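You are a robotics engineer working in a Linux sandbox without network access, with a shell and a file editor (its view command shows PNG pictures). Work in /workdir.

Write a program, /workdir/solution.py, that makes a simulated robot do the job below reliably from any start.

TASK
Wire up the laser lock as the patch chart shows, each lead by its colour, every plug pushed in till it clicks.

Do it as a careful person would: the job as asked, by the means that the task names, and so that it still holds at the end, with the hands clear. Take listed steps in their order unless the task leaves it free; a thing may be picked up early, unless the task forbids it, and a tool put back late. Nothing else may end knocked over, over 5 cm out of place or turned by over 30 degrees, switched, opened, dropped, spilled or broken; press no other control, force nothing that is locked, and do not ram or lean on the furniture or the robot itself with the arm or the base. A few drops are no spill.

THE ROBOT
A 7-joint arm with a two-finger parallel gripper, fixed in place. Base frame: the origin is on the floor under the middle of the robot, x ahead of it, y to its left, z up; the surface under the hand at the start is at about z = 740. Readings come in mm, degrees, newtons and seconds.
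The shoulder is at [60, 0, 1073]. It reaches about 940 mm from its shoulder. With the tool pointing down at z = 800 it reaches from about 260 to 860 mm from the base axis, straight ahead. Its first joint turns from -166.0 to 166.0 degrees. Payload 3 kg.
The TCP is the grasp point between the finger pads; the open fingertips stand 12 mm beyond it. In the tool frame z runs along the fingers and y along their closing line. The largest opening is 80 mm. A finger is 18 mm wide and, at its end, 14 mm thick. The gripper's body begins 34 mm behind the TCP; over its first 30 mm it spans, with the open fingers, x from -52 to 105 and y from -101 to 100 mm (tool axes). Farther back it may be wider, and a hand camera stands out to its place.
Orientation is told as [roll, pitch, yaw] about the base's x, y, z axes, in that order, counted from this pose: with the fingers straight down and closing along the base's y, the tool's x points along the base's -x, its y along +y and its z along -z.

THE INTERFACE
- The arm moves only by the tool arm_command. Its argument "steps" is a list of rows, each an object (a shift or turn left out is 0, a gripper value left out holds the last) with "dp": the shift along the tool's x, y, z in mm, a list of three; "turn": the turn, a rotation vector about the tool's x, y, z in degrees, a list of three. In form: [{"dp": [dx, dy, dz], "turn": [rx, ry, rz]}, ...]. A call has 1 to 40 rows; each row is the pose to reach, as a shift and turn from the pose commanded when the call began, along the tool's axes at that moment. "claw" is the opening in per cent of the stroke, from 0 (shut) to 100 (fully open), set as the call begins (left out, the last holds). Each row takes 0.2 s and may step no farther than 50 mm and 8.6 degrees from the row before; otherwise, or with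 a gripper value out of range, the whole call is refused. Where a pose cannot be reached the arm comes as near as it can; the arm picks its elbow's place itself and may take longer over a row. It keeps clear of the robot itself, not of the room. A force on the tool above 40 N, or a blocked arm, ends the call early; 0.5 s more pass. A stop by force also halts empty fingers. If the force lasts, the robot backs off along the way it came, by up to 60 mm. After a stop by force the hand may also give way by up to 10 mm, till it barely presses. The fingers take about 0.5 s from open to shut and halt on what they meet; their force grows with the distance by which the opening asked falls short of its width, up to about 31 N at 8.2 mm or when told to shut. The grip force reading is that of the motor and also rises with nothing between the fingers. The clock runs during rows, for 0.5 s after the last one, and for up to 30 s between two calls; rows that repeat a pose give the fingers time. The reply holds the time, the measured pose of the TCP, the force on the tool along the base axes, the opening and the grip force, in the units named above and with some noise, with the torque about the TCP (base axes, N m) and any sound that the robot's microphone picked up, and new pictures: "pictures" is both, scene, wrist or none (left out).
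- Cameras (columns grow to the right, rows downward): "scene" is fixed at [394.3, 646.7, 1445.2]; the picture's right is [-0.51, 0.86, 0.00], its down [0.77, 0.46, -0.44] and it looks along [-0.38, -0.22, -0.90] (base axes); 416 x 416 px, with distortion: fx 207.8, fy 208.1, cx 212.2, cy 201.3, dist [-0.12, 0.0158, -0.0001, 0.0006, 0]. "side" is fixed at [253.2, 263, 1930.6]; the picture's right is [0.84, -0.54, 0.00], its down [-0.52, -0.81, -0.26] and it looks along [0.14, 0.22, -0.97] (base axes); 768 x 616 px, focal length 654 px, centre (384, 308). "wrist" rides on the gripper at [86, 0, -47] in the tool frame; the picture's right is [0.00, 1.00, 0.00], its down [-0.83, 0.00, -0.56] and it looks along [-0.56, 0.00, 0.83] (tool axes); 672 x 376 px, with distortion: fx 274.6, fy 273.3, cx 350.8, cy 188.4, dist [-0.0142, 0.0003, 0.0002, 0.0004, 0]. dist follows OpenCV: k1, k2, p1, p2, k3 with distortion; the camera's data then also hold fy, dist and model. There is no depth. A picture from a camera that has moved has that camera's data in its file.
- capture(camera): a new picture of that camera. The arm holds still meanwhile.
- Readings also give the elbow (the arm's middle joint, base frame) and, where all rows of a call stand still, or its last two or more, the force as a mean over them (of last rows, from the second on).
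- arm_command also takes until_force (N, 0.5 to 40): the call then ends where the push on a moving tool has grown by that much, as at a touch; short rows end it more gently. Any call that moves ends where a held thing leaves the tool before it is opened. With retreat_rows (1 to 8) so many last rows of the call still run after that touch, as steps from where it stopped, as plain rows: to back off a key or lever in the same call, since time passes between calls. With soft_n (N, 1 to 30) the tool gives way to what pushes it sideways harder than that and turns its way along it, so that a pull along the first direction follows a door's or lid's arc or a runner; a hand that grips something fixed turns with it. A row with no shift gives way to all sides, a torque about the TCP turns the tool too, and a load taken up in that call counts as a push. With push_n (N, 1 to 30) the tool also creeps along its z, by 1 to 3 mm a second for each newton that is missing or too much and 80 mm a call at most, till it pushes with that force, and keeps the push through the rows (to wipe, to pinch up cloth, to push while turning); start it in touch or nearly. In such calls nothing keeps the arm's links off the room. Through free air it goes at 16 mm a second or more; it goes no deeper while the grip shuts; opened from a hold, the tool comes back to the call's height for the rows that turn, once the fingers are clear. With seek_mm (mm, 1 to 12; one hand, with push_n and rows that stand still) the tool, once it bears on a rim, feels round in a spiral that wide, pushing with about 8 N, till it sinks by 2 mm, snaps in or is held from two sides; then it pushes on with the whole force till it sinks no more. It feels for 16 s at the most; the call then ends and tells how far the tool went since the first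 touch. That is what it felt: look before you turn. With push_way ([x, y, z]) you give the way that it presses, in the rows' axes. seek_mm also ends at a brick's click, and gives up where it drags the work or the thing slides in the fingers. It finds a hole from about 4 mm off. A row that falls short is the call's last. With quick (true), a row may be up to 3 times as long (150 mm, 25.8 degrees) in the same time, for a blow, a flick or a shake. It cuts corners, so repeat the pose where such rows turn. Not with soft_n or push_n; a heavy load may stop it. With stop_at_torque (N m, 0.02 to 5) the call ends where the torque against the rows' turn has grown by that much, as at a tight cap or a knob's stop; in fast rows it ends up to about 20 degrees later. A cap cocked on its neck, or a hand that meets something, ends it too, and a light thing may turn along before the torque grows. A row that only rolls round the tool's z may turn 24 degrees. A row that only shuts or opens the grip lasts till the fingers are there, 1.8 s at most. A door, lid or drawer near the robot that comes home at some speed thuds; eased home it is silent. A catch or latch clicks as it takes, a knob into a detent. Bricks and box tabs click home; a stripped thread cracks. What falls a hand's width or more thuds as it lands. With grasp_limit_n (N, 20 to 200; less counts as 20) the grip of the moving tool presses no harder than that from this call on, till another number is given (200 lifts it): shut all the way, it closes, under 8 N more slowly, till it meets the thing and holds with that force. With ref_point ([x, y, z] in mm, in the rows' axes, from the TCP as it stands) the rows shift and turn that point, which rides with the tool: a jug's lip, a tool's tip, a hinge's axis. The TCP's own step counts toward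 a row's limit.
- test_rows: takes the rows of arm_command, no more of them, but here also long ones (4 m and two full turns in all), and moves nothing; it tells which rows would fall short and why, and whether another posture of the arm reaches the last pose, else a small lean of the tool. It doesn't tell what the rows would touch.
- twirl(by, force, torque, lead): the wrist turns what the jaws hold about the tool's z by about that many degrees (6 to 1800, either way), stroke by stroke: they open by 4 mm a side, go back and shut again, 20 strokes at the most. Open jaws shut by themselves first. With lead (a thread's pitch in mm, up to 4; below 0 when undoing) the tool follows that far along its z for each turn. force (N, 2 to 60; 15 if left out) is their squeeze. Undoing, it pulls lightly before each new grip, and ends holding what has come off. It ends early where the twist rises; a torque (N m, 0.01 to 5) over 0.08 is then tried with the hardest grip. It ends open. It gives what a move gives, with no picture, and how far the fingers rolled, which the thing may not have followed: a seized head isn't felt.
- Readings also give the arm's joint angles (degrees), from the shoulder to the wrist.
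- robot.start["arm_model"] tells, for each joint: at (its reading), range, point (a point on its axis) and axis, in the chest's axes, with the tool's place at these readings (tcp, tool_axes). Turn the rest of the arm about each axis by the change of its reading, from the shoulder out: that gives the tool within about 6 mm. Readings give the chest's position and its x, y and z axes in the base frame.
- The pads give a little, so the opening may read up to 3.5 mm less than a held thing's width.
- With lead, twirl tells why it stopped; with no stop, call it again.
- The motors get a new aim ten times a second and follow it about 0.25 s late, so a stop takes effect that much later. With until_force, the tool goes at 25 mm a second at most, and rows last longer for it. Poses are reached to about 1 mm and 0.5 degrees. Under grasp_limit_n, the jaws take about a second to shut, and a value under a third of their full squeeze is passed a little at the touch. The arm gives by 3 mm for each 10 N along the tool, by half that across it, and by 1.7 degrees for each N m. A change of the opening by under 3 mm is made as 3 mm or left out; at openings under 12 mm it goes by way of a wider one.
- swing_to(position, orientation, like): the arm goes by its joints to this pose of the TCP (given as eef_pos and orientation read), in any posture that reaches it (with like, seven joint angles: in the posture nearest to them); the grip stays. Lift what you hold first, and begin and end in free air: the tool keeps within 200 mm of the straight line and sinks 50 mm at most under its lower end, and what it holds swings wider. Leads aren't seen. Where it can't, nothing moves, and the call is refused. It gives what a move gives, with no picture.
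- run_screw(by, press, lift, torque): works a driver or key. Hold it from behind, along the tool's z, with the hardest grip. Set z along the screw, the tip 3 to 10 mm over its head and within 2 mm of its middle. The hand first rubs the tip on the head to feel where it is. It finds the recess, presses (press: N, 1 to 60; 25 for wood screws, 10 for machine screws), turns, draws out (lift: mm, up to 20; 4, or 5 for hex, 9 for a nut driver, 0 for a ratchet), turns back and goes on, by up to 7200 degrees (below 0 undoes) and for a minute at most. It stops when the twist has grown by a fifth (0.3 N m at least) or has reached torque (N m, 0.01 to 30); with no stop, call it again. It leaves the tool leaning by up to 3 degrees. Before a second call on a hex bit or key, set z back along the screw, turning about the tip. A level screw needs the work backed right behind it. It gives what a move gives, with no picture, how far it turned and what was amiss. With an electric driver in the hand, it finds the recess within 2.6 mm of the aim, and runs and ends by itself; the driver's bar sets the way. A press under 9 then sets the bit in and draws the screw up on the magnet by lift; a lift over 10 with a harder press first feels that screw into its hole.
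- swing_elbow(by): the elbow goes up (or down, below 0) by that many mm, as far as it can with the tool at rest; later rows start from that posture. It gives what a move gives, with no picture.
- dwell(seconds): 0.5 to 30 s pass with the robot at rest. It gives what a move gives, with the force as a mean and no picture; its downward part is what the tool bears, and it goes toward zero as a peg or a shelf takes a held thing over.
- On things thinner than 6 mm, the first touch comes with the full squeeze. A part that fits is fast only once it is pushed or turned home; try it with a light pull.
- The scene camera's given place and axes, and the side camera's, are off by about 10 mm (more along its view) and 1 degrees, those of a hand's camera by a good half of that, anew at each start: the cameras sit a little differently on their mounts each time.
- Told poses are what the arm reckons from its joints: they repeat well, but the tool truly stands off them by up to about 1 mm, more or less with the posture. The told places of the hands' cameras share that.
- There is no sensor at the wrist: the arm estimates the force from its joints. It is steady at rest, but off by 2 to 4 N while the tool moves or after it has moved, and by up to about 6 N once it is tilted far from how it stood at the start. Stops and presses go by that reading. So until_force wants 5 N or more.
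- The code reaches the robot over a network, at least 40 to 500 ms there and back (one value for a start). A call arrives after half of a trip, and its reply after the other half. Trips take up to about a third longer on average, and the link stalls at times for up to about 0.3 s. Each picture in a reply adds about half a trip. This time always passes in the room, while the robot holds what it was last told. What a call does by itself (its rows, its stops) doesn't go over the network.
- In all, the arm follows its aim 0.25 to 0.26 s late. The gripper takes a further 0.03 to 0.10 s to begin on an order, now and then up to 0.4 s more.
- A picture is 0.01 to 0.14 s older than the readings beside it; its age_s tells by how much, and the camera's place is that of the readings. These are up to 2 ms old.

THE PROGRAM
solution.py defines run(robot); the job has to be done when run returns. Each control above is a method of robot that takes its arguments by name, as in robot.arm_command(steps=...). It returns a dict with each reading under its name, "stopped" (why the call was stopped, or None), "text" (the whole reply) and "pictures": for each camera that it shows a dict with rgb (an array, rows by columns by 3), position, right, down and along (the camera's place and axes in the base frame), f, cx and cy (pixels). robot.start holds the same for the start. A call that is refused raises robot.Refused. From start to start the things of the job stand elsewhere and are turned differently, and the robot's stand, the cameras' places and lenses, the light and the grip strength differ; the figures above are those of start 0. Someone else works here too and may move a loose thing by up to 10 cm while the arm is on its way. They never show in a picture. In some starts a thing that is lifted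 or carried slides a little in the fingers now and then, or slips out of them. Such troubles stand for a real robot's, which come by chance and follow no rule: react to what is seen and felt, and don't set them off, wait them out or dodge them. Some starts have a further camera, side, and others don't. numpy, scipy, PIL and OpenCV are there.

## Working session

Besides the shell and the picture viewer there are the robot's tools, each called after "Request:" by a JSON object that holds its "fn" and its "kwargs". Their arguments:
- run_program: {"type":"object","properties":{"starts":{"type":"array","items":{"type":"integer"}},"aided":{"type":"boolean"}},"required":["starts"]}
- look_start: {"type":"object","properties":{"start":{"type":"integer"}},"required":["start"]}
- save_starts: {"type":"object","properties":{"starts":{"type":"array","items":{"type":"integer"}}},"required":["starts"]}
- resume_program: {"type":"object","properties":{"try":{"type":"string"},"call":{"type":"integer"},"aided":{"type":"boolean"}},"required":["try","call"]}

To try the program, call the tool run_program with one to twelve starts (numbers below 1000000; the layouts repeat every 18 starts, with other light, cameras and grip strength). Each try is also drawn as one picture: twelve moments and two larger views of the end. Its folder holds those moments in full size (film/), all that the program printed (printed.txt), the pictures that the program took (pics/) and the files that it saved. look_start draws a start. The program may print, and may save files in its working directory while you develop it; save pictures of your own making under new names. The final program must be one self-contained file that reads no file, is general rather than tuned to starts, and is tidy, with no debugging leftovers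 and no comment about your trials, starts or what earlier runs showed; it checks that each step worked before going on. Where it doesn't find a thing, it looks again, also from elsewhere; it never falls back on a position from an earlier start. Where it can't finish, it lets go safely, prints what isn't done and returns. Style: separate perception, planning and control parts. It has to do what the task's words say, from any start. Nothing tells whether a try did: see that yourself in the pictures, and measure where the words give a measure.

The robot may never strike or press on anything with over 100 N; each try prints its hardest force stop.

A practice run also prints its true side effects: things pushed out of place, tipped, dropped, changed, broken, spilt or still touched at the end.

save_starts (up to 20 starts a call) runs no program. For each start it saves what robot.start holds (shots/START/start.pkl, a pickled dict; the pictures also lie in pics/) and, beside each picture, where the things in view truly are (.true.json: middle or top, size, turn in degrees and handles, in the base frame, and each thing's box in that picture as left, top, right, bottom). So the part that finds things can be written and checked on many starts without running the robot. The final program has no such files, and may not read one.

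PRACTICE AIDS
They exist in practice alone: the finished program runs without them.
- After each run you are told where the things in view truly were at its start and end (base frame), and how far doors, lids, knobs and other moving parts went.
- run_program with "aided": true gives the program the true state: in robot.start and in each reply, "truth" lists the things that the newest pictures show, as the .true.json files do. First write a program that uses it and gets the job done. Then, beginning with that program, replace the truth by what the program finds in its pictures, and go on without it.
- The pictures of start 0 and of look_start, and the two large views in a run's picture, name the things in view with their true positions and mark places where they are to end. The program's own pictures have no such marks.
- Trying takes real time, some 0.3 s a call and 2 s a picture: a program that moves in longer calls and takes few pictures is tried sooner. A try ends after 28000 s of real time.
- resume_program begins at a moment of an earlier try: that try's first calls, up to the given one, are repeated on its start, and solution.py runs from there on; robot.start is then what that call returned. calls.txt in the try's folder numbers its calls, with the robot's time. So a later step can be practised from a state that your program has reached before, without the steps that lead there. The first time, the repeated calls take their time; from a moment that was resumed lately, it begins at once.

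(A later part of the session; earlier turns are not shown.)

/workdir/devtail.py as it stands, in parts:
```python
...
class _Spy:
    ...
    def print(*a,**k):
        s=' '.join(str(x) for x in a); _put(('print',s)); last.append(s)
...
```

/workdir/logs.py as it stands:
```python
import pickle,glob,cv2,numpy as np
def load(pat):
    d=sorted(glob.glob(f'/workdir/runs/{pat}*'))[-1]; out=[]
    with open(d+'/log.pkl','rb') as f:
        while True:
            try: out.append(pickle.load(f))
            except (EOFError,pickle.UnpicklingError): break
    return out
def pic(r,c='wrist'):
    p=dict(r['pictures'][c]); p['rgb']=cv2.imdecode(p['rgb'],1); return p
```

Request:
{"fn": "run_program", "kwargs": {"starts": [170,171,172,176,177,178,179,180,181,182,183,184], "aided": true}}

```text
start 170: the program ran to its end; ended at 1401 s after 727 calls; force stops 0; side effects: lk green lead b is still touched; picture: runs/020_start170/film.png
truly, at the start (base frame, mm): red coaxial lead middle [451.0, 134.0, 743.0]; red plug middle [326.0, 258.0, 746.0], turned -134.0 degrees; red plug middle [576.0, 10.0, 746.0], turned 44.0 degrees; yellow coaxial lead middle [629.0, 207.0, 743.0]; yellow plug middle [475.0, 292.0, 746.0], turned 62.0 degrees; yellow plug middle [784.0, 123.0, 746.0], turned -118.0 degrees; green coaxial lead middle [327.0, 523.0, 743.0]; green plug middle [180.0, 621.0, 746.0], turned -124.0 degrees; green plug middle [473.0, 425.0, 746.0], turned 56.0 degrees; white coaxial lead middle [452.0, 335.0, 743.0]; white plug middle [320.0, 449.0, 746.0], turned 60.0 degrees; white plug middle [555.0, 193.0, 746.0], turned -149.0 degrees; blue coaxial lead middle [126.0, 544.0, 743.0]; blue plug middle [12.0, 674.0, 746.0], turned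 -131.0 degrees; blue plug middle [239.0, 413.0, 746.0], turned 49.0 degrees; purple coaxial lead middle [407.0, 208.0, 743.0]
truly, at the end (base frame, mm): red coaxial lead middle [229.0, 621.0, 761.0]; red plug middle [207.0, 700.0, 780.0], turned -45.0 degrees; red plug middle [338.0, 568.0, 780.0], turned 134.0 degrees; yellow coaxial lead middle [560.0, 247.0, 743.0]; yellow plug middle [396.0, 311.0, 747.0], turned 41.0 degrees; yellow plug middle [716.0, 164.0, 747.0], turned -112.0 degrees; green coaxial lead middle [267.0, 508.0, 760.0]; green plug middle [367.0, 540.0, 780.0], turned 32.0 degrees; green plug middle [296.0, 601.0, 783.0], turned -55.0 degrees; white coaxial lead middle [375.0, 407.0, 759.0]; white plug middle [483.0, 424.0, 780.0], turned -23.0 degrees; white plug middle [395.0, 512.0, 781.0], turned -50.0 degrees; blue coaxial lead middle [427.0, 364.0, 758.0]; blue plug middle [423.0, 483.0, 780.0], turned 135.0 degrees; blue plug middle [548.0, 358.0, 780.0], turned 136.0 degrees; purple coaxial lead middle [518.0, 277.0, 759.0]
time cap
wall 2501 cpu 63

start 171: the program ran to its end; ended at 1400 s after 622 calls; force stops 0; side effects: lk green lead a is still touched; picture: runs/020_start171/film.png
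truly, at the start (base frame, mm): red coaxial lead middle [500.0, 413.0, 743.0]; red plug middle [324.0, 404.0, 746.0], turned -87.0 degrees; red plug middle [676.0, 420.0, 746.0], turned 92.0 degrees; yellow coaxial lead middle [465.0, 479.0, 743.0]; yellow plug middle [288.0, 488.0, 746.0], turned 87.0 degrees; yellow plug middle [641.0, 472.0, 746.0], turned -92.0 degrees; green coaxial lead middle [-45.0, 601.0, 743.0]; green plug middle [-220.0, 613.0, 746.0], turned -94.0 degrees; green plug middle [128.0, 573.0, 746.0], turned 77.0 degrees; white coaxial lead middle [516.0, 527.0, 743.0]; white plug middle [340.0, 525.0, 746.0], turned -89.0 degrees; white plug middle [692.0, 529.0, 746.0], turned 90.0 degrees; blue coaxial lead middle [-29.0, 430.0, 743.0]; blue plug middle [-205.0, 437.0, 746.0], turned -92.0 degrees; blue plug middle [147.0, 421.0, 746.0], turned 87.0 degrees; purple coaxial lead middle [460.0, 593.0, 743.0]
truly, at the end (base frame, mm): red coaxial lead middle [1.0, 560.0, 761.0]; red plug middle [-98.0, 641.0, 780.0], turned 180.0 degrees; red plug middle [88.0, 641.0, 780.0], turned 1.0 degrees; yellow coaxial lead middle [-33.0, 549.0, 757.0]; yellow plug middle [-5.0, 641.0, 780.0], turned 0.0 degrees; yellow plug middle [-58.0, 641.0, 779.0], turned 8.0 degrees; green coaxial lead middle [-169.0, 481.0, 1008.0]; green plug middle [-132.0, 518.0, 1138.0], turned 57.0 degrees; green plug middle [-164.0, 477.0, 832.0], turned 31.0 degrees; white coaxial lead middle [220.0, 554.0, 758.0]; white plug middle [292.0, 641.0, 781.0], turned 16.0 degrees; white plug middle [168.0, 641.0, 780.0], turned -180.0 degrees; blue coaxial lead middle [305.0, 561.0, 757.0]; blue plug middle [385.0, 641.0, 780.0], turned 178.0 degrees; blue plug middle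 [208.0, 641.0, 780.0], turned 0.0 degrees; purple coaxial lead middle [425.0, 558.0, 767.0]
time cap
wall 2231 cpu 62

start 172: the program ran to its end; ended at 1401 s after 635 calls; force stops 0; side effects: lk yellow lead a is still touched; picture: runs/020_start172/film.png
truly, at the start (base frame, mm): red coaxial lead middle [515.0, 336.0, 743.0]; red plug middle [340.0, 348.0, 746.0], turned -93.0 degrees; red plug middle [691.0, 321.0, 746.0], turned 85.0 degrees; yellow coaxial lead middle [591.0, 419.0, 743.0]; yellow plug middle [416.0, 392.0, 746.0], turned 98.0 degrees; yellow plug middle [765.0, 448.0, 746.0], turned -81.0 degrees; green coaxial lead middle [182.0, 499.0, 743.0]; green plug middle [9.0, 464.0, 746.0], turned -77.0 degrees; green plug middle [355.0, 537.0, 746.0], turned 103.0 degrees; white coaxial lead middle [434.0, 466.0, 745.0]; white plug middle [272.0, 534.0, 747.0], turned 73.0 degrees; white plug middle [595.0, 395.0, 746.0], turned -119.0 degrees; blue coaxial lead middle [95.0, 335.0, 743.0]; blue plug middle [-81.0, 343.0, 746.0], turned -92.0 degrees; blue plug middle [271.0, 326.0, 746.0], turned 86.0 degrees; purple coaxial lead middle [473.0, 503.0, 743.0]
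truly, at the end (base frame, mm): red coaxial lead middle [52.0, 461.0, 758.0]; red plug middle [-48.0, 541.0, 780.0], turned 180.0 degrees; red plug middle [138.0, 541.0, 780.0], turned 3.0 degrees; yellow coaxial lead middle [47.0, 451.0, 761.0]; yellow plug middle [45.0, 524.0, 780.0], turned 180.0 degrees; yellow plug middle [-8.0, 541.0, 780.0], turned -180.0 degrees; green coaxial lead middle [134.0, 450.0, 759.0]; green plug middle [178.0, 541.0, 780.0], turned 0.0 degrees; green plug middle [85.0, 541.0, 780.0], turned 0.0 degrees; white coaxial lead middle [290.0, 457.0, 762.0]; white plug middle [342.0, 541.0, 780.0], turned 125.0 degrees; white plug middle [218.0, 541.0, 780.0], turned 0.0 degrees; blue coaxial lead middle [348.0, 459.0, 757.0]; blue plug middle [258.0, 541.0, 780.0], turned 175.0 degrees; blue plug middle [435.0, 541.0, 780.0], turned 180.0 degrees; purple coaxial lead middle [484.0, 461.0, 759.0]
time cap
wall 2261 cpu 71

start 176: the program ran to its end; ended at 1400 s after 697 calls; force stops 0; side effects: none; picture: runs/020_start176/film.png
truly, at the start (base frame, mm): red coaxial lead middle [467.0, 132.0, 743.0]; red plug middle [339.0, 253.0, 746.0], turned -133.0 degrees; red plug middle [594.0, 10.0, 746.0], turned 45.0 degrees; yellow coaxial lead middle [662.0, 218.0, 743.0]; yellow plug middle [550.0, 353.0, 746.0], turned 46.0 degrees; yellow plug middle [772.0, 81.0, 746.0], turned -139.0 degrees; green coaxial lead middle [255.0, 662.0, 743.0]; green plug middle [148.0, 802.0, 746.0], turned -143.0 degrees; green plug middle [362.0, 522.0, 746.0], turned 36.0 degrees; white coaxial lead middle [607.0, 289.0, 744.0]; white plug middle [471.0, 399.0, 746.0], turned -135.0 degrees; white plug middle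 [737.0, 174.0, 746.0], turned 41.0 degrees; blue coaxial lead middle [204.0, 421.0, 743.0]; blue plug middle [62.0, 525.0, 746.0], turned -126.0 degrees; blue plug middle [345.0, 315.0, 746.0], turned 53.0 degrees; purple coaxial lead middle [528.0, 334.0, 744.0]
truly, at the end (base frame, mm): red coaxial lead middle [222.0, 582.0, 759.0]; red plug middle [338.0, 568.0, 780.0], turned 134.0 degrees; red plug middle [207.0, 700.0, 780.0], turned 135.0 degrees; yellow coaxial lead middle [198.0, 579.0, 760.0]; yellow plug middle [235.0, 672.0, 780.0], turned 135.0 degrees; yellow plug middle [273.0, 634.0, 780.0], turned -47.0 degrees; green coaxial lead middle [255.0, 662.0, 743.0]; green plug middle [148.0, 802.0, 746.0], turned -143.0 degrees; green plug middle [362.0, 522.0, 746.0], turned 36.0 degrees; white coaxial lead middle [371.0, 414.0, 758.0]; white plug middle [395.0, 512.0, 780.0], turned 134.0 degrees; white plug middle [483.0, 424.0, 780.0], turned 144.0 degrees; blue coaxial lead middle [436.0, 357.0, 757.0]; blue plug middle [549.0, 358.0, 780.0], turned 136.0 degrees; blue plug middle [423.0, 483.0, 780.0], turned -45.0 degrees; purple coaxial lead middle [515.0, 277.0, 763.0]
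time cap
wall 2418 cpu 70

start 177: the program ran to its end; ended at 1401 s after 660 calls; force stops 0; side effects: none; picture: runs/020_start177/film.png
truly, at the start (base frame, mm): red coaxial lead middle [449.0, 390.0, 743.0]; red plug middle [273.0, 383.0, 746.0], turned -87.0 degrees; red plug middle [625.0, 396.0, 746.0], turned 91.0 degrees; yellow coaxial lead middle [511.0, 417.0, 743.0]; yellow plug middle [335.0, 423.0, 746.0], turned 88.0 degrees; yellow plug middle [687.0, 412.0, 746.0], turned -91.0 degrees; green coaxial lead middle [-9.0, 583.0, 743.0]; green plug middle [-185.0, 591.0, 746.0], turned -91.0 degrees; green plug middle [167.0, 573.0, 746.0], turned 86.0 degrees; white coaxial lead middle [504.0, 514.0, 743.0]; white plug middle [336.0, 461.0, 746.0], turned -73.0 degrees; white plug middle [672.0, 566.0, 746.0], turned 106.0 degrees; blue coaxial lead middle [-62.0, 404.0, 743.0]; blue plug middle [-232.0, 447.0, 746.0], turned -102.0 degrees; blue plug middle [110.0, 367.0, 746.0], turned 83.0 degrees; purple coaxial lead middle [511.0, 566.0, 743.0]
truly, at the end (base frame, mm): red coaxial lead middle [2.0, 512.0, 757.0]; red plug middle [-98.0, 591.0, 780.0], turned -180.0 degrees; red plug middle [88.0, 591.0, 780.0], turned 180.0 degrees; yellow coaxial lead middle [-45.0, 503.0, 759.0]; yellow plug middle [-6.0, 591.0, 780.0], turned 179.0 degrees; yellow plug middle [-59.0, 591.0, 781.0], turned -179.0 degrees; green coaxial lead middle [-9.0, 583.0, 743.0]; green plug middle [-185.0, 591.0, 746.0], turned -91.0 degrees; green plug middle [167.0, 573.0, 746.0], turned 86.0 degrees; white coaxial lead middle [514.0, 482.0, 744.0]; white plug middle [360.0, 396.0, 747.0], turned -63.0 degrees; white plug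 middle [674.0, 557.0, 747.0], turned 108.0 degrees; blue coaxial lead middle [297.0, 510.0, 757.0]; blue plug middle [207.0, 591.0, 780.0], turned -176.0 degrees; blue plug middle [385.0, 591.0, 780.0], turned -179.0 degrees; purple coaxial lead middle [427.0, 509.0, 761.0]
time cap
wall 2448 cpu 67

start 178: the program ran to its end; ended at 1397 s after 627 calls; force stops 0; side effects: none; picture: runs/020_start178/film.png
truly, at the start (base frame, mm): red coaxial lead middle [501.0, 416.0, 743.0]; red plug middle [325.0, 411.0, 746.0], turned -88.0 degrees; red plug middle [678.0, 419.0, 746.0], turned 90.0 degrees; yellow coaxial lead middle [479.0, 475.0, 743.0]; yellow plug middle [303.0, 466.0, 746.0], turned 93.0 degrees; yellow plug middle [655.0, 486.0, 746.0], turned -86.0 degrees; green coaxial lead middle [-42.0, 588.0, 743.0]; green plug middle [-217.0, 585.0, 746.0], turned -93.0 degrees; green plug middle [132.0, 610.0, 746.0], turned 105.0 degrees; white coaxial lead middle [396.0, 617.0, 743.0]; white plug middle [224.0, 583.0, 746.0], turned -79.0 degrees; white plug middle [570.0, 647.0, 746.0], turned 97.0 degrees; blue coaxial lead middle [-19.0, 415.0, 743.0]; blue plug middle [-196.0, 413.0, 746.0], turned -89.0 degrees; blue plug middle [157.0, 415.0, 746.0], turned 89.0 degrees; purple coaxial lead middle [529.0, 610.0, 744.0]
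truly, at the end (base frame, mm): red coaxial lead middle [0.0, 561.0, 759.0]; red plug middle [-99.0, 641.0, 780.0], turned 180.0 degrees; red plug middle [87.0, 641.0, 780.0], turned -179.0 degrees; yellow coaxial lead middle [-23.0, 551.0, 759.0]; yellow plug middle [-59.0, 641.0, 780.0], turned 5.0 degrees; yellow plug middle [-5.0, 641.0, 780.0], turned -1.0 degrees; green coaxial lead middle [85.0, 550.0, 760.0]; green plug middle [35.0, 641.0, 780.0], turned -178.0 degrees; green plug middle [128.0, 641.0, 780.0], turned 12.0 degrees; white coaxial lead middle [234.0, 552.0, 759.0]; white plug middle [168.0, 641.0, 780.0], turned 180.0 degrees; white plug middle [292.0, 641.0, 780.0], turned -171.0 degrees; blue coaxial lead middle [289.0, 560.0, 758.0]; blue plug middle [385.0, 641.0, 780.0], turned 0.0 degrees; blue plug middle [207.0, 641.0, 780.0], turned 0.0 degrees; purple coaxial lead middle [428.0, 560.0, 759.0]
all eight leads are in, and every plug has clicked
wall 2222 cpu 69

start 179: the program ran to its end; ended at 1299 s after 559 calls; force stops 0; side effects: none; picture: runs/020_start179/film.png
truly, at the start (base frame, mm): red coaxial lead middle [448.0, 169.0, 743.0]; red plug middle [323.0, 293.0, 746.0], turned -134.0 degrees; red plug middle [572.0, 44.0, 746.0], turned 44.0 degrees; yellow coaxial lead middle [576.0, 293.0, 743.0]; yellow plug middle [452.0, 418.0, 746.0], turned 45.0 degrees; yellow plug middle [701.0, 169.0, 746.0], turned -134.0 degrees; green coaxial lead middle [279.0, 645.0, 743.0]; green plug middle [166.0, 780.0, 747.0], turned 28.0 degrees; green plug middle [394.0, 511.0, 746.0], turned -140.0 degrees; white coaxial lead middle [592.0, 192.0, 743.0]; white plug middle [462.0, 311.0, 746.0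], turned -133.0 degrees; white plug middle [721.0, 72.0, 746.0], turned 46.0 degrees; blue coaxial lead middle [88.0, 518.0, 743.0]; blue plug middle [-34.0, 645.0, 746.0], turned -136.0 degrees; blue plug middle [209.0, 389.0, 746.0], turned 43.0 degrees; purple coaxial lead middle [500.0, 212.0, 743.0]
truly, at the end (base frame, mm): red coaxial lead middle [218.0, 574.0, 758.0]; red plug middle [207.0, 700.0, 780.0], turned 134.0 degrees; red plug middle [338.0, 568.0, 779.0], turned 125.0 degrees; yellow coaxial lead middle [196.0, 582.0, 759.0]; yellow plug middle [235.0, 672.0, 780.0], turned 132.0 degrees; yellow plug middle [273.0, 634.0, 780.0], turned 134.0 degrees; green coaxial lead middle [284.0, 498.0, 762.0]; green plug middle [301.0, 606.0, 780.0], turned -45.0 degrees; green plug middle [367.0, 540.0, 780.0], turned -43.0 degrees; white coaxial lead middle [375.0, 407.0, 758.0]; white plug middle [395.0, 512.0, 780.0], turned 132.0 degrees; white plug middle [483.0, 424.0, 780.0], turned -47.0 degrees; blue coaxial lead middle [445.0, 359.0, 757.0]; blue plug middle [423.0, 483.0, 780.0], turned 136.0 degrees; blue plug middle [549.0, 358.0, 780.0], turned 136.0 degrees; purple coaxial lead middle [523.0, 271.0, 758.0]
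all eight leads are in, and every plug has clicked
wall 2165 cpu 66

start 180: the program ran to its end; ended at 1321 s after 664 calls; force stops 0; side effects: none; picture: runs/020_start180/film.png
truly, at the start (base frame, mm): red coaxial lead middle [522.0, 391.0, 743.0]; red plug middle [346.0, 382.0, 746.0], turned -86.0 degrees; red plug middle [698.0, 399.0, 746.0], turned 92.0 degrees; yellow coaxial lead middle [520.0, 430.0, 743.0]; yellow plug middle [344.0, 431.0, 746.0], turned 90.0 degrees; yellow plug middle [696.0, 431.0, 746.0], turned -89.0 degrees; green coaxial lead middle [-16.0, 516.0, 744.0]; green plug middle [-188.0, 478.0, 746.0], turned -78.0 degrees; green plug middle [157.0, 551.0, 746.0], turned 103.0 degrees; white coaxial lead middle [561.0, 474.0, 743.0]; white plug middle [384.0, 470.0, 746.0], turned -89.0 degrees; white plug middle [737.0, 475.0, 746.0], turned 90.0 degrees; blue coaxial lead middle [81.0, 381.0, 743.0]; blue plug middle [-95.0, 392.0, 746.0], turned -93.0 degrees; blue plug middle [257.0, 368.0, 746.0], turned 85.0 degrees; purple coaxial lead middle [518.0, 558.0, 743.0]
truly, at the end (base frame, mm): red coaxial lead middle [45.0, 523.0, 762.0]; red plug middle [137.0, 591.0, 780.0], turned 179.0 degrees; red plug middle [-49.0, 591.0, 780.0], turned 179.0 degrees; yellow coaxial lead middle [14.0, 499.0, 758.0]; yellow plug middle [45.0, 591.0, 781.0], turned 2.0 degrees; yellow plug middle [-9.0, 591.0, 780.0], turned -161.0 degrees; green coaxial lead middle [121.0, 505.0, 763.0]; green plug middle [177.0, 591.0, 781.0], turned -2.0 degrees; green plug middle [84.0, 591.0, 780.0], turned 0.0 degrees; white coaxial lead middle [275.0, 504.0, 757.0]; white plug middle [217.0, 591.0, 780.0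], turned 179.0 degrees; white plug middle [342.0, 591.0, 780.0], turned -179.0 degrees; blue coaxial lead middle [371.0, 551.0, 760.0]; blue plug middle [258.0, 591.0, 780.0], turned 179.0 degrees; blue plug middle [434.0, 591.0, 780.0], turned 0.0 degrees; purple coaxial lead middle [478.0, 511.0, 757.0]
all eight leads are in, and every plug has clicked
wall 2365 cpu 72

start 181: the program ran to its end; ended at 1401 s after 726 calls; force stops 0; side effects: lk black lead b is still touched; picture: runs/020_start181/film.png
truly, at the start (base frame, mm): red coaxial lead middle [456.0, 376.0, 743.0]; red plug middle [280.0, 388.0, 746.0], turned -93.0 degrees; red plug middle [632.0, 363.0, 746.0], turned 85.0 degrees; yellow coaxial lead middle [475.0, 426.0, 743.0]; yellow plug middle [299.0, 439.0, 746.0], turned 86.0 degrees; yellow plug middle [650.0, 414.0, 746.0], turned -93.0 degrees; green coaxial lead middle [-78.0, 598.0, 743.0]; green plug middle [-249.0, 639.0, 746.0], turned -104.0 degrees; green plug middle [93.0, 557.0, 746.0], turned 79.0 degrees; white coaxial lead middle [346.0, 517.0, 743.0]; white plug middle [176.0, 562.0, 746.0], turned 76.0 degrees; white plug middle [517.0, 474.0, 746.0], turned -104.0 degrees; blue coaxial lead middle [-4.0, 379.0, 743.0]; blue plug middle [-180.0, 380.0, 746.0], turned -90.0 degrees; blue plug middle [173.0, 375.0, 746.0], turned 88.0 degrees; purple coaxial lead middle [436.0, 558.0, 743.0]
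truly, at the end (base frame, mm): red coaxial lead middle [2.0, 511.0, 759.0]; red plug middle [-99.0, 591.0, 780.0], turned 179.0 degrees; red plug middle [87.0, 591.0, 780.0], turned -150.0 degrees; yellow coaxial lead middle [475.0, 419.0, 743.0]; yellow plug middle [298.0, 416.0, 747.0], turned 14.0 degrees; yellow plug middle [652.0, 414.0, 747.0], turned -82.0 degrees; green coaxial lead middle [-78.0, 598.0, 743.0]; green plug middle [-249.0, 639.0, 746.0], turned -104.0 degrees; green plug middle [93.0, 557.0, 746.0], turned 79.0 degrees; white coaxial lead middle [221.0, 504.0, 758.0]; white plug middle [167.0, 591.0, 780.0], turned 178.0 degrees; white plug middle [292.0, 591.0, 780.0], turned -166.0 degrees; blue coaxial lead middle [306.0, 511.0, 758.0]; blue plug middle [384.0, 591.0, 780.0], turned -179.0 degrees; blue plug middle [207.0, 591.0, 780.0], turned 180.0 degrees; purple coaxial lead middle [442.0, 499.0, 743.0]
time cap
wall 2430 cpu 75

start 182: the program ran to its end; ended at 1162 s after 587 calls; force stops 0; side effects: none; picture: runs/020_start182/film.png
truly, at the start (base frame, mm): red coaxial lead middle [515.0, 371.0, 743.0]; red plug middle [339.0, 381.0, 746.0], turned -93.0 degrees; red plug middle [691.0, 360.0, 746.0], turned 86.0 degrees; yellow coaxial lead middle [539.0, 428.0, 743.0]; yellow plug middle [363.0, 442.0, 746.0], turned 85.0 degrees; yellow plug middle [715.0, 415.0, 746.0], turned -93.0 degrees; green coaxial lead middle [-2.0, 542.0, 743.0]; green plug middle [-175.0, 506.0, 746.0], turned -78.0 degrees; green plug middle [171.0, 576.0, 746.0], turned 101.0 degrees; white coaxial lead middle [563.0, 468.0, 743.0]; white plug middle [387.0, 483.0, 746.0], turned -95.0 degrees; white plug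 middle [738.0, 452.0, 746.0], turned 84.0 degrees; blue coaxial lead middle [-18.0, 397.0, 743.0]; blue plug middle [-192.0, 421.0, 746.0], turned -97.0 degrees; blue plug middle [157.0, 372.0, 746.0], turned 81.0 degrees; purple coaxial lead middle [481.0, 567.0, 743.0]
truly, at the end (base frame, mm): red coaxial lead middle [19.0, 555.0, 761.0]; red plug middle [-48.0, 591.0, 780.0], turned -10.0 degrees; red plug middle [138.0, 591.0, 780.0], turned 178.0 degrees; yellow coaxial lead middle [1.0, 505.0, 757.0]; yellow plug middle [-8.0, 591.0, 780.0], turned 0.0 degrees; yellow plug middle [45.0, 591.0, 780.0], turned -179.0 degrees; green coaxial lead middle [119.0, 502.0, 758.0]; green plug middle [85.0, 591.0, 780.0], turned 176.0 degrees; green plug middle [178.0, 591.0, 780.0], turned 180.0 degrees; white coaxial lead middle [276.0, 503.0, 758.0]; white plug middle [342.0, 591.0, 780.0], turned -117.0 degrees; white plug middle [218.0, 591.0, 780.0], turned -2.0 degrees; blue coaxial lead middle [350.0, 511.0, 756.0]; blue plug middle [258.0, 591.0, 780.0], turned -179.0 degrees; blue plug middle [435.0, 591.0, 781.0], turned -176.0 degrees; purple coaxial lead middle [488.0, 513.0, 764.0]
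all eight leads are in, and every plug has clicked
wall 1940 cpu 55

start 183: the program ran to its end; ended at 1403 s after 655 calls; force stops 0; side effects: lk green lead b is still touched; picture: runs/020_start183/film.png
truly, at the start (base frame, mm): red coaxial lead middle [622.0, 375.0, 743.0]; red plug middle [446.0, 372.0, 746.0], turned -88.0 degrees; red plug middle [798.0, 377.0, 746.0], turned 90.0 degrees; yellow coaxial lead middle [555.0, 425.0, 743.0]; yellow plug middle [379.0, 427.0, 746.0], turned 89.0 degrees; yellow plug middle [731.0, 424.0, 746.0], turned -89.0 degrees; green coaxial lead middle [7.0, 572.0, 743.0]; green plug middle [-161.0, 627.0, 746.0], turned -108.0 degrees; green plug middle [174.0, 516.0, 746.0], turned 71.0 degrees; white coaxial lead middle [470.0, 544.0, 743.0]; white plug middle [294.0, 533.0, 746.0], turned -87.0 degrees; white plug middle [646.0, 553.0, 746.0], turned 92.0 degrees; blue coaxial lead middle [143.0, 380.0, 743.0]; blue plug middle [-33.0, 366.0, 746.0], turned -85.0 degrees; blue plug middle [318.0, 392.0, 746.0], turned 93.0 degrees; purple coaxial lead middle [556.0, 504.0, 743.0]
truly, at the end (base frame, mm): red coaxial lead middle [99.0, 511.0, 759.0]; red plug middle [2.0, 591.0, 780.0], turned 180.0 degrees; red plug middle [187.0, 591.0, 780.0], turned -179.0 degrees; yellow coaxial lead middle [80.0, 501.0, 759.0]; yellow plug middle [42.0, 591.0, 780.0], turned 4.0 degrees; yellow plug middle [94.0, 591.0, 780.0], turned -1.0 degrees; green coaxial lead middle [131.0, 456.0, 749.0]; green plug middle [-27.0, 409.0, 747.0], turned 114.0 degrees; green plug middle [225.0, 571.0, 777.0], turned 0.0 degrees; white coaxial lead middle [333.0, 502.0, 759.0]; white plug middle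 [267.0, 591.0, 780.0], turned 180.0 degrees; white plug middle [392.0, 591.0, 780.0], turned -176.0 degrees; blue coaxial lead middle [399.0, 510.0, 757.0]; blue plug middle [308.0, 591.0, 781.0], turned 161.0 degrees; blue plug middle [485.0, 591.0, 780.0], turned -178.0 degrees; purple coaxial lead middle [532.0, 511.0, 759.0]
time cap
wall 2257 cpu 76

start 184: the program ran to its end; ended at 1355 s after 633 calls; force stops 0; side effects: none; picture: runs/020_start184/film.png
truly, at the start (base frame, mm): red coaxial lead middle [380.0, -492.0, 743.0]; red plug middle [363.0, -317.0, 746.0], turned -174.0 degrees; red plug middle [395.0, -668.0, 746.0], turned 4.0 degrees; yellow coaxial lead middle [545.0, -551.0, 743.0]; yellow plug middle [531.0, -383.0, 747.0], turned 28.0 degrees; yellow plug middle [533.0, -724.0, 746.0], turned -178.0 degrees; green coaxial lead middle [565.0, -16.0, 744.0]; green plug middle [605.0, 155.0, 746.0], turned -13.0 degrees; green plug middle [531.0, -189.0, 746.0], turned 168.0 degrees; white coaxial lead middle [529.0, -482.0, 744.0]; white plug middle [465.0, -320.0, 746.0], turned -162.0 degrees; white plug middle [574.0, -648.0, 746.0], turned 3.0 degrees; blue coaxial lead middle [377.0, 95.0, 743.0]; blue plug middle [379.0, 271.0, 746.0], turned 180.0 degrees; blue plug middle [372.0, -81.0, 746.0], turned -2.0 degrees; purple coaxial lead middle [543.0, -390.0, 744.0]
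truly, at the end (base frame, mm): red coaxial lead middle [510.0, 1.0, 759.0]; red plug middle [591.0, 99.0, 780.0], turned 90.0 degrees; red plug middle [591.0, -87.0, 780.0], turned 85.0 degrees; yellow coaxial lead middle [499.0, 30.0, 758.0]; yellow plug middle [591.0, 6.0, 780.0], turned 92.0 degrees; yellow plug middle [591.0, 59.0, 780.0], turned -89.0 degrees; green coaxial lead middle [504.0, -99.0, 760.0]; green plug middle [591.0, -128.0, 780.0], turned -90.0 degrees; green plug middle [591.0, -34.0, 780.0], turned -91.0 degrees; white coaxial lead middle [503.0, -225.0, 758.0]; white plug middle [591.0, -167.0, 780.0], turned -87.0 degrees; white plug middle [591.0, -291.0, 780.0], turned -92.0 degrees; blue coaxial lead middle [511.0, -303.0, 756.0]; blue plug middle [591.0, -208.0, 780.0], turned 90.0 degrees; blue plug middle [591.0, -385.0, 780.0], turned 90.0 degrees; purple coaxial lead middle [508.0, -424.0, 759.0]
all eight leads are in, and every plug has clicked
wall 2434 cpu 72
```

```bash
cd /workdir && cat pl.py && python3 pl.py 020 | grep -v "measured\|  at \|far plug\|gripped" > o020.txt; wc o020.txt; python3 - <<'E'
import re
L=open('/workdir/o020.txt').read().split('\n')
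out=[];buf=[]
for l in L:
    buf.append(l)
    if 'clicked into' in l:
        if len(buf)>3 or any('STRESS' in b for b in buf): out+=buf
        buf=[]
out+=buf
open('/workdir/o020b.txt','w').write('\n'.join(out))
print(len(out))
E
head -150 o020b.txt | cut -c1-150
```

```text
import sys
from logs import *
for pat in sys.argv[1:]:
    n=0
    for e in load(pat):
        if e[0] in('call','refused'): n=e[1]
        if e[0]=='print': print(n,e[1].replace('array','').replace('np.float64','').replace('  ',' ').replace('. ',' ').replace('plug ','')[:170])
        if e[0]=='refused': print(n,'refused',e[2],e[4][:50])
  99 1132 5075 o020.txt
94
51  feel 4 0 [0.1 0 1.5] 3.5 None [ 0.2 -0.6 -2.2] 12.1
55  feel 4 3 [0.1 0 1.6] 2.8 None [ 0.4 -0.1 -1.4] 12.1
59  feel 4 -3 [-0.2 0  1.5] 1.2 None [ 2.4 -4.6 -0.5] 12.1
60  push 4 snap [ 0.1 1.9 -1 ] [ 2.4 -14.8 -3.6] 11.9
60 red clicked into MIXER SIG
65  far [ -87 -160.] [(([ -92., -156.]), 182, (0.93))]
77  feel 0 0 [0.2 0 1.2] 2.1 None [ 1.8 -6.6 0.3] 11.7
78  push 0 snap [0.4 0.8 0.3] [ 2.3 -22.4  1.6] 11.7
78 red clicked into DETECTOR OUT
93  rake green False [289 -74  6.] 347 0 [261 -57 17 77 20  0.] [ 261 -143.] [0.6 0.4 0.6]
102  STRESS 10
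117  feel 7 0 [0.1 0 0.9] 1.3 None [ 0.5 -1.5 0.3] 11.9
118  push 7 snap [0.9 4.5 0.4] [ 0 -12.9  0.8] 11.9
118 blue clicked into MIXER ERR
123  far [ 570 -175.] [(([ 571., -213.]), 334, (0.88))]
135  feel 10 0 [0.1 0 0.7] 1.6 None [ 0 -3.1 -3.4] 11.9
136  push 10 snap [0.5 2.2 0.3] [ -3.5 -16.7 -0.2] 11.9
136 blue clicked into SERVO IN
163  feel 9 0 [0.3 0 2.8] 2.5 None [-0.6 -4.7 -4.5] 11.7
167  feel 9 3 [-0  0  2.8] 3.6 None [ 0.4 -4.5 -2.9] 11.7
171  feel 9 -3 [0.1 0 2.7] 1.6 None [-1 -3.6 -0.3] 11.7
172  push 9 snap [0.4 2 0.8] [ -3.3 -18.6  0.9] 11.7
172 purple clicked into CLOCK MOD
177  far [ 703 -160.] [(([ 706., -176.]), 349, (0.9))]
177  STRESS -9
189  feel 13 0 [0.1 0 2.1] 2.8 None [ 0.1 -1 -0.8] 12.1
193  feel 13 3 [0.1 0 1.9] 2.8 None [-0.1 -4 -0.2] 12.1
197  feel 13 -3 [0 0 1.9] 3.8 None [ 1.4 0.7 -2.3] 12.1
201  feel 13 0 [0.1 0 1.9] 2.8 None [ 1.2 0.3 -2 ] 12.1
205  feel 13 5.5 [0.1 0 2 ] 2.6 None [-0.3 -5 -1.5] 12.1
209  feel 13 -5.5 [0.2 0 2 ] 1.7 None [ 0.4 -4.2 -2.1] 12.1
210  push 13 None [ 0.5 -2.1 -2.8] [ -4.6 -24.3 -6 ] 12.1
214  feel 13 8 [0 0 0.2] 2.6 None [-0.3 -5.4 -0.7] 12.1
218  feel 13 -8 [0.3 0 0.8] 3.6 None [-0  0.2 -3 ] 12.1
222 trying again: the did not click into LASER MOD
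227  far [ 703 -160.] [(([ 706., -177.]), -1, (0.9))]
239  feel 13 0 [0.2 0 0.7] 1.0 None [ 0.9 -4.8 -1.3] 11.9
240  push 13 snap [0.2 2.5 0.5] [ -2.7 -14.5 -1.2] 11.9
240 purple clicked into LASER MOD
270  far [ 432 -175.] [(([ 436., -196.]), 193, (0.8))]
270  STRESS 4
282  feel 12 0 [0.3 0 1 ] 1.5 None [-0.4 -3.4 -1.5] 11.4
283  push 12 snap [0.9 2.7 1.3] [ -4.4 -15.2  4 ] 11.4
283 black clicked into SERVO SLOW
316  far [-161 -190.] [(([-169., -188.]), 190, (0.93))]
328  feel 1 0 [0.1 0 1.1] 2.2 None [ 1.1 -6 -0.1] 11.7
329  push 1 snap [0.2 0.8 0.7] [ 2.6 -22.4  1.7] 11.7
329 yellow clicked into DETECTOR MON
338  STRESS 13
354  feel 3 0 [ 0.1 0 -0 ] -0.4 None [ 0.4 -1.2 -2.6] 11.9
355  push 3 None [0.2 0.3 1.4] [ 0.6 -19.7  3.6] 11.9
359  feel 3 3 [ 0.2 0 -0.1] 1.2 None [ 0.2 0.9 -1.5] 11.9
360  push 3 None [-0.1 6.2 0.9] [ 0.2 -8.6 2 ] 12.1
364  feel 3 -3 [ 0.2 0 -3 ] 3.0 None [ 1.7 -1.7 -2.3] 11.9
368  feel 3 0 [-0.2 0  3.8] -0.3 None [ 0.6 0.5 -1.1] 11.9
369  push 3 None [0 8.3 4.3] [ 0.6 -6.8 0.6] 11.9
377 trying again: the did not click into SCOPE Y
405  feel 5 0 [0.2 0 3.1] 1.2 None [ 0 -5 -2.1] 11.2
406  push 5 snap [0.2 2.2 2.5] [ -2 -16.9 -0.4] 11.2
406 green clicked into MIXER MON
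411  far [ -47 -160.] [(([ 13., -133.]), 90, (0.88))]
423  feel 3 0 [0.2 0 1.1] 1.5 None [-0.7 -3.1 -4.4] 12.1
424  push 3 snap [0.1 2.7 0.6] [ 1.2 -18.7 -2.7] 11.9
424 green clicked into SCOPE Y
443  rake orange False [-116 -27  6.] 167 0 [-84 -23 17 77 20  0.] [ -36 -182.] [-0.4 -0.6 0.6]
452  STRESS -4
468  feel 14 0 [0.2 0 1.1] 4.6 None [-0.4 1.8 -1.8] 11.7
472  feel 14 3 [0.3 0 1.4] 4.0 None [-0.9 -1.1 -0.8] 11.7
476  feel 14 -3 [0.3 0 1.3] 2.7 None [ 0.1 -1.9 -1.8] 11.7
480  feel 14 0 [0.2 0 1.6] 4.8 None [ 0.1 0.9 -1.9] 11.7
484  feel 14 5.5 [0.3 0 1.2] 3.8 None [-0.4 -0.5 -2 ] 11.7
488  feel 14 -5.5 [0.4 0 1.4] 4.4 None [-0.6 0.4 -1.2] 11.9
492  feel 14 8 [0.1 0 1.5] 3.8 None [ 1.1 1.2 -3.2] 11.9
496  feel 14 -8 [0.1 0 1.9] 4.6 None [ 0.3 0.3 -2.2] 11.9
504 trying again: the did not click into LASER CUR
520  rake white True [400 -96  6.] 161 0 [ 526 -133  15  61  20  0.] [ 526 -191.] [-0.2 0.6 2.9]
544  feel 14 0 [0.3 0 1.1] 1.8 None [-1.2 -3.8 -2.7] 11.7
545  push 14 snap [0.6 1.6 0.9] [ -8.3 -17.8  0.5] 11.7
545 orange clicked into LASER CUR
550  far [ 392 -175.] [(([ 398., -195.]), 213, (0.87))]
562  feel 11 0 [0.1 0 1.2] 1.7 None [-1.6 -4.3 -2.3] 11.7
563  push 11 snap [0.8 1.5 0.7] [ -5.3 -19.6  0.9] 11.7
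563 orange clicked into SERVO FAST
577  rake white True [721 -87  6.] 44 0 [ 609 -147  15 110  20  0.] [ 621 -186.] [1.4 0.1 3.3]
603  feel 8 0 [0.3 0 0.9] 1.0 None [-1.1 -3.2 -2.7] 11.9
604  push 8 snap [0.3 3.3 0.5] [ -0.7 -12.8 -2.2] 11.9
604 white clicked into CLOCK REF
609  far [ 126 -175.] [(([ 120., -176.]), 191, (0.9))]
621  feel 6 0 [0.3 0 1.2] 2.2 None [ 1.4 -4.1 -2.2] 11.7
622  push 6 snap [0.5 1.1 0.9] [ -0.2 -21.9  1.3] 11.7
622 white clicked into MIXER REF
633  holes [] missed []
633 all eight leads are in, and every has clicked
```

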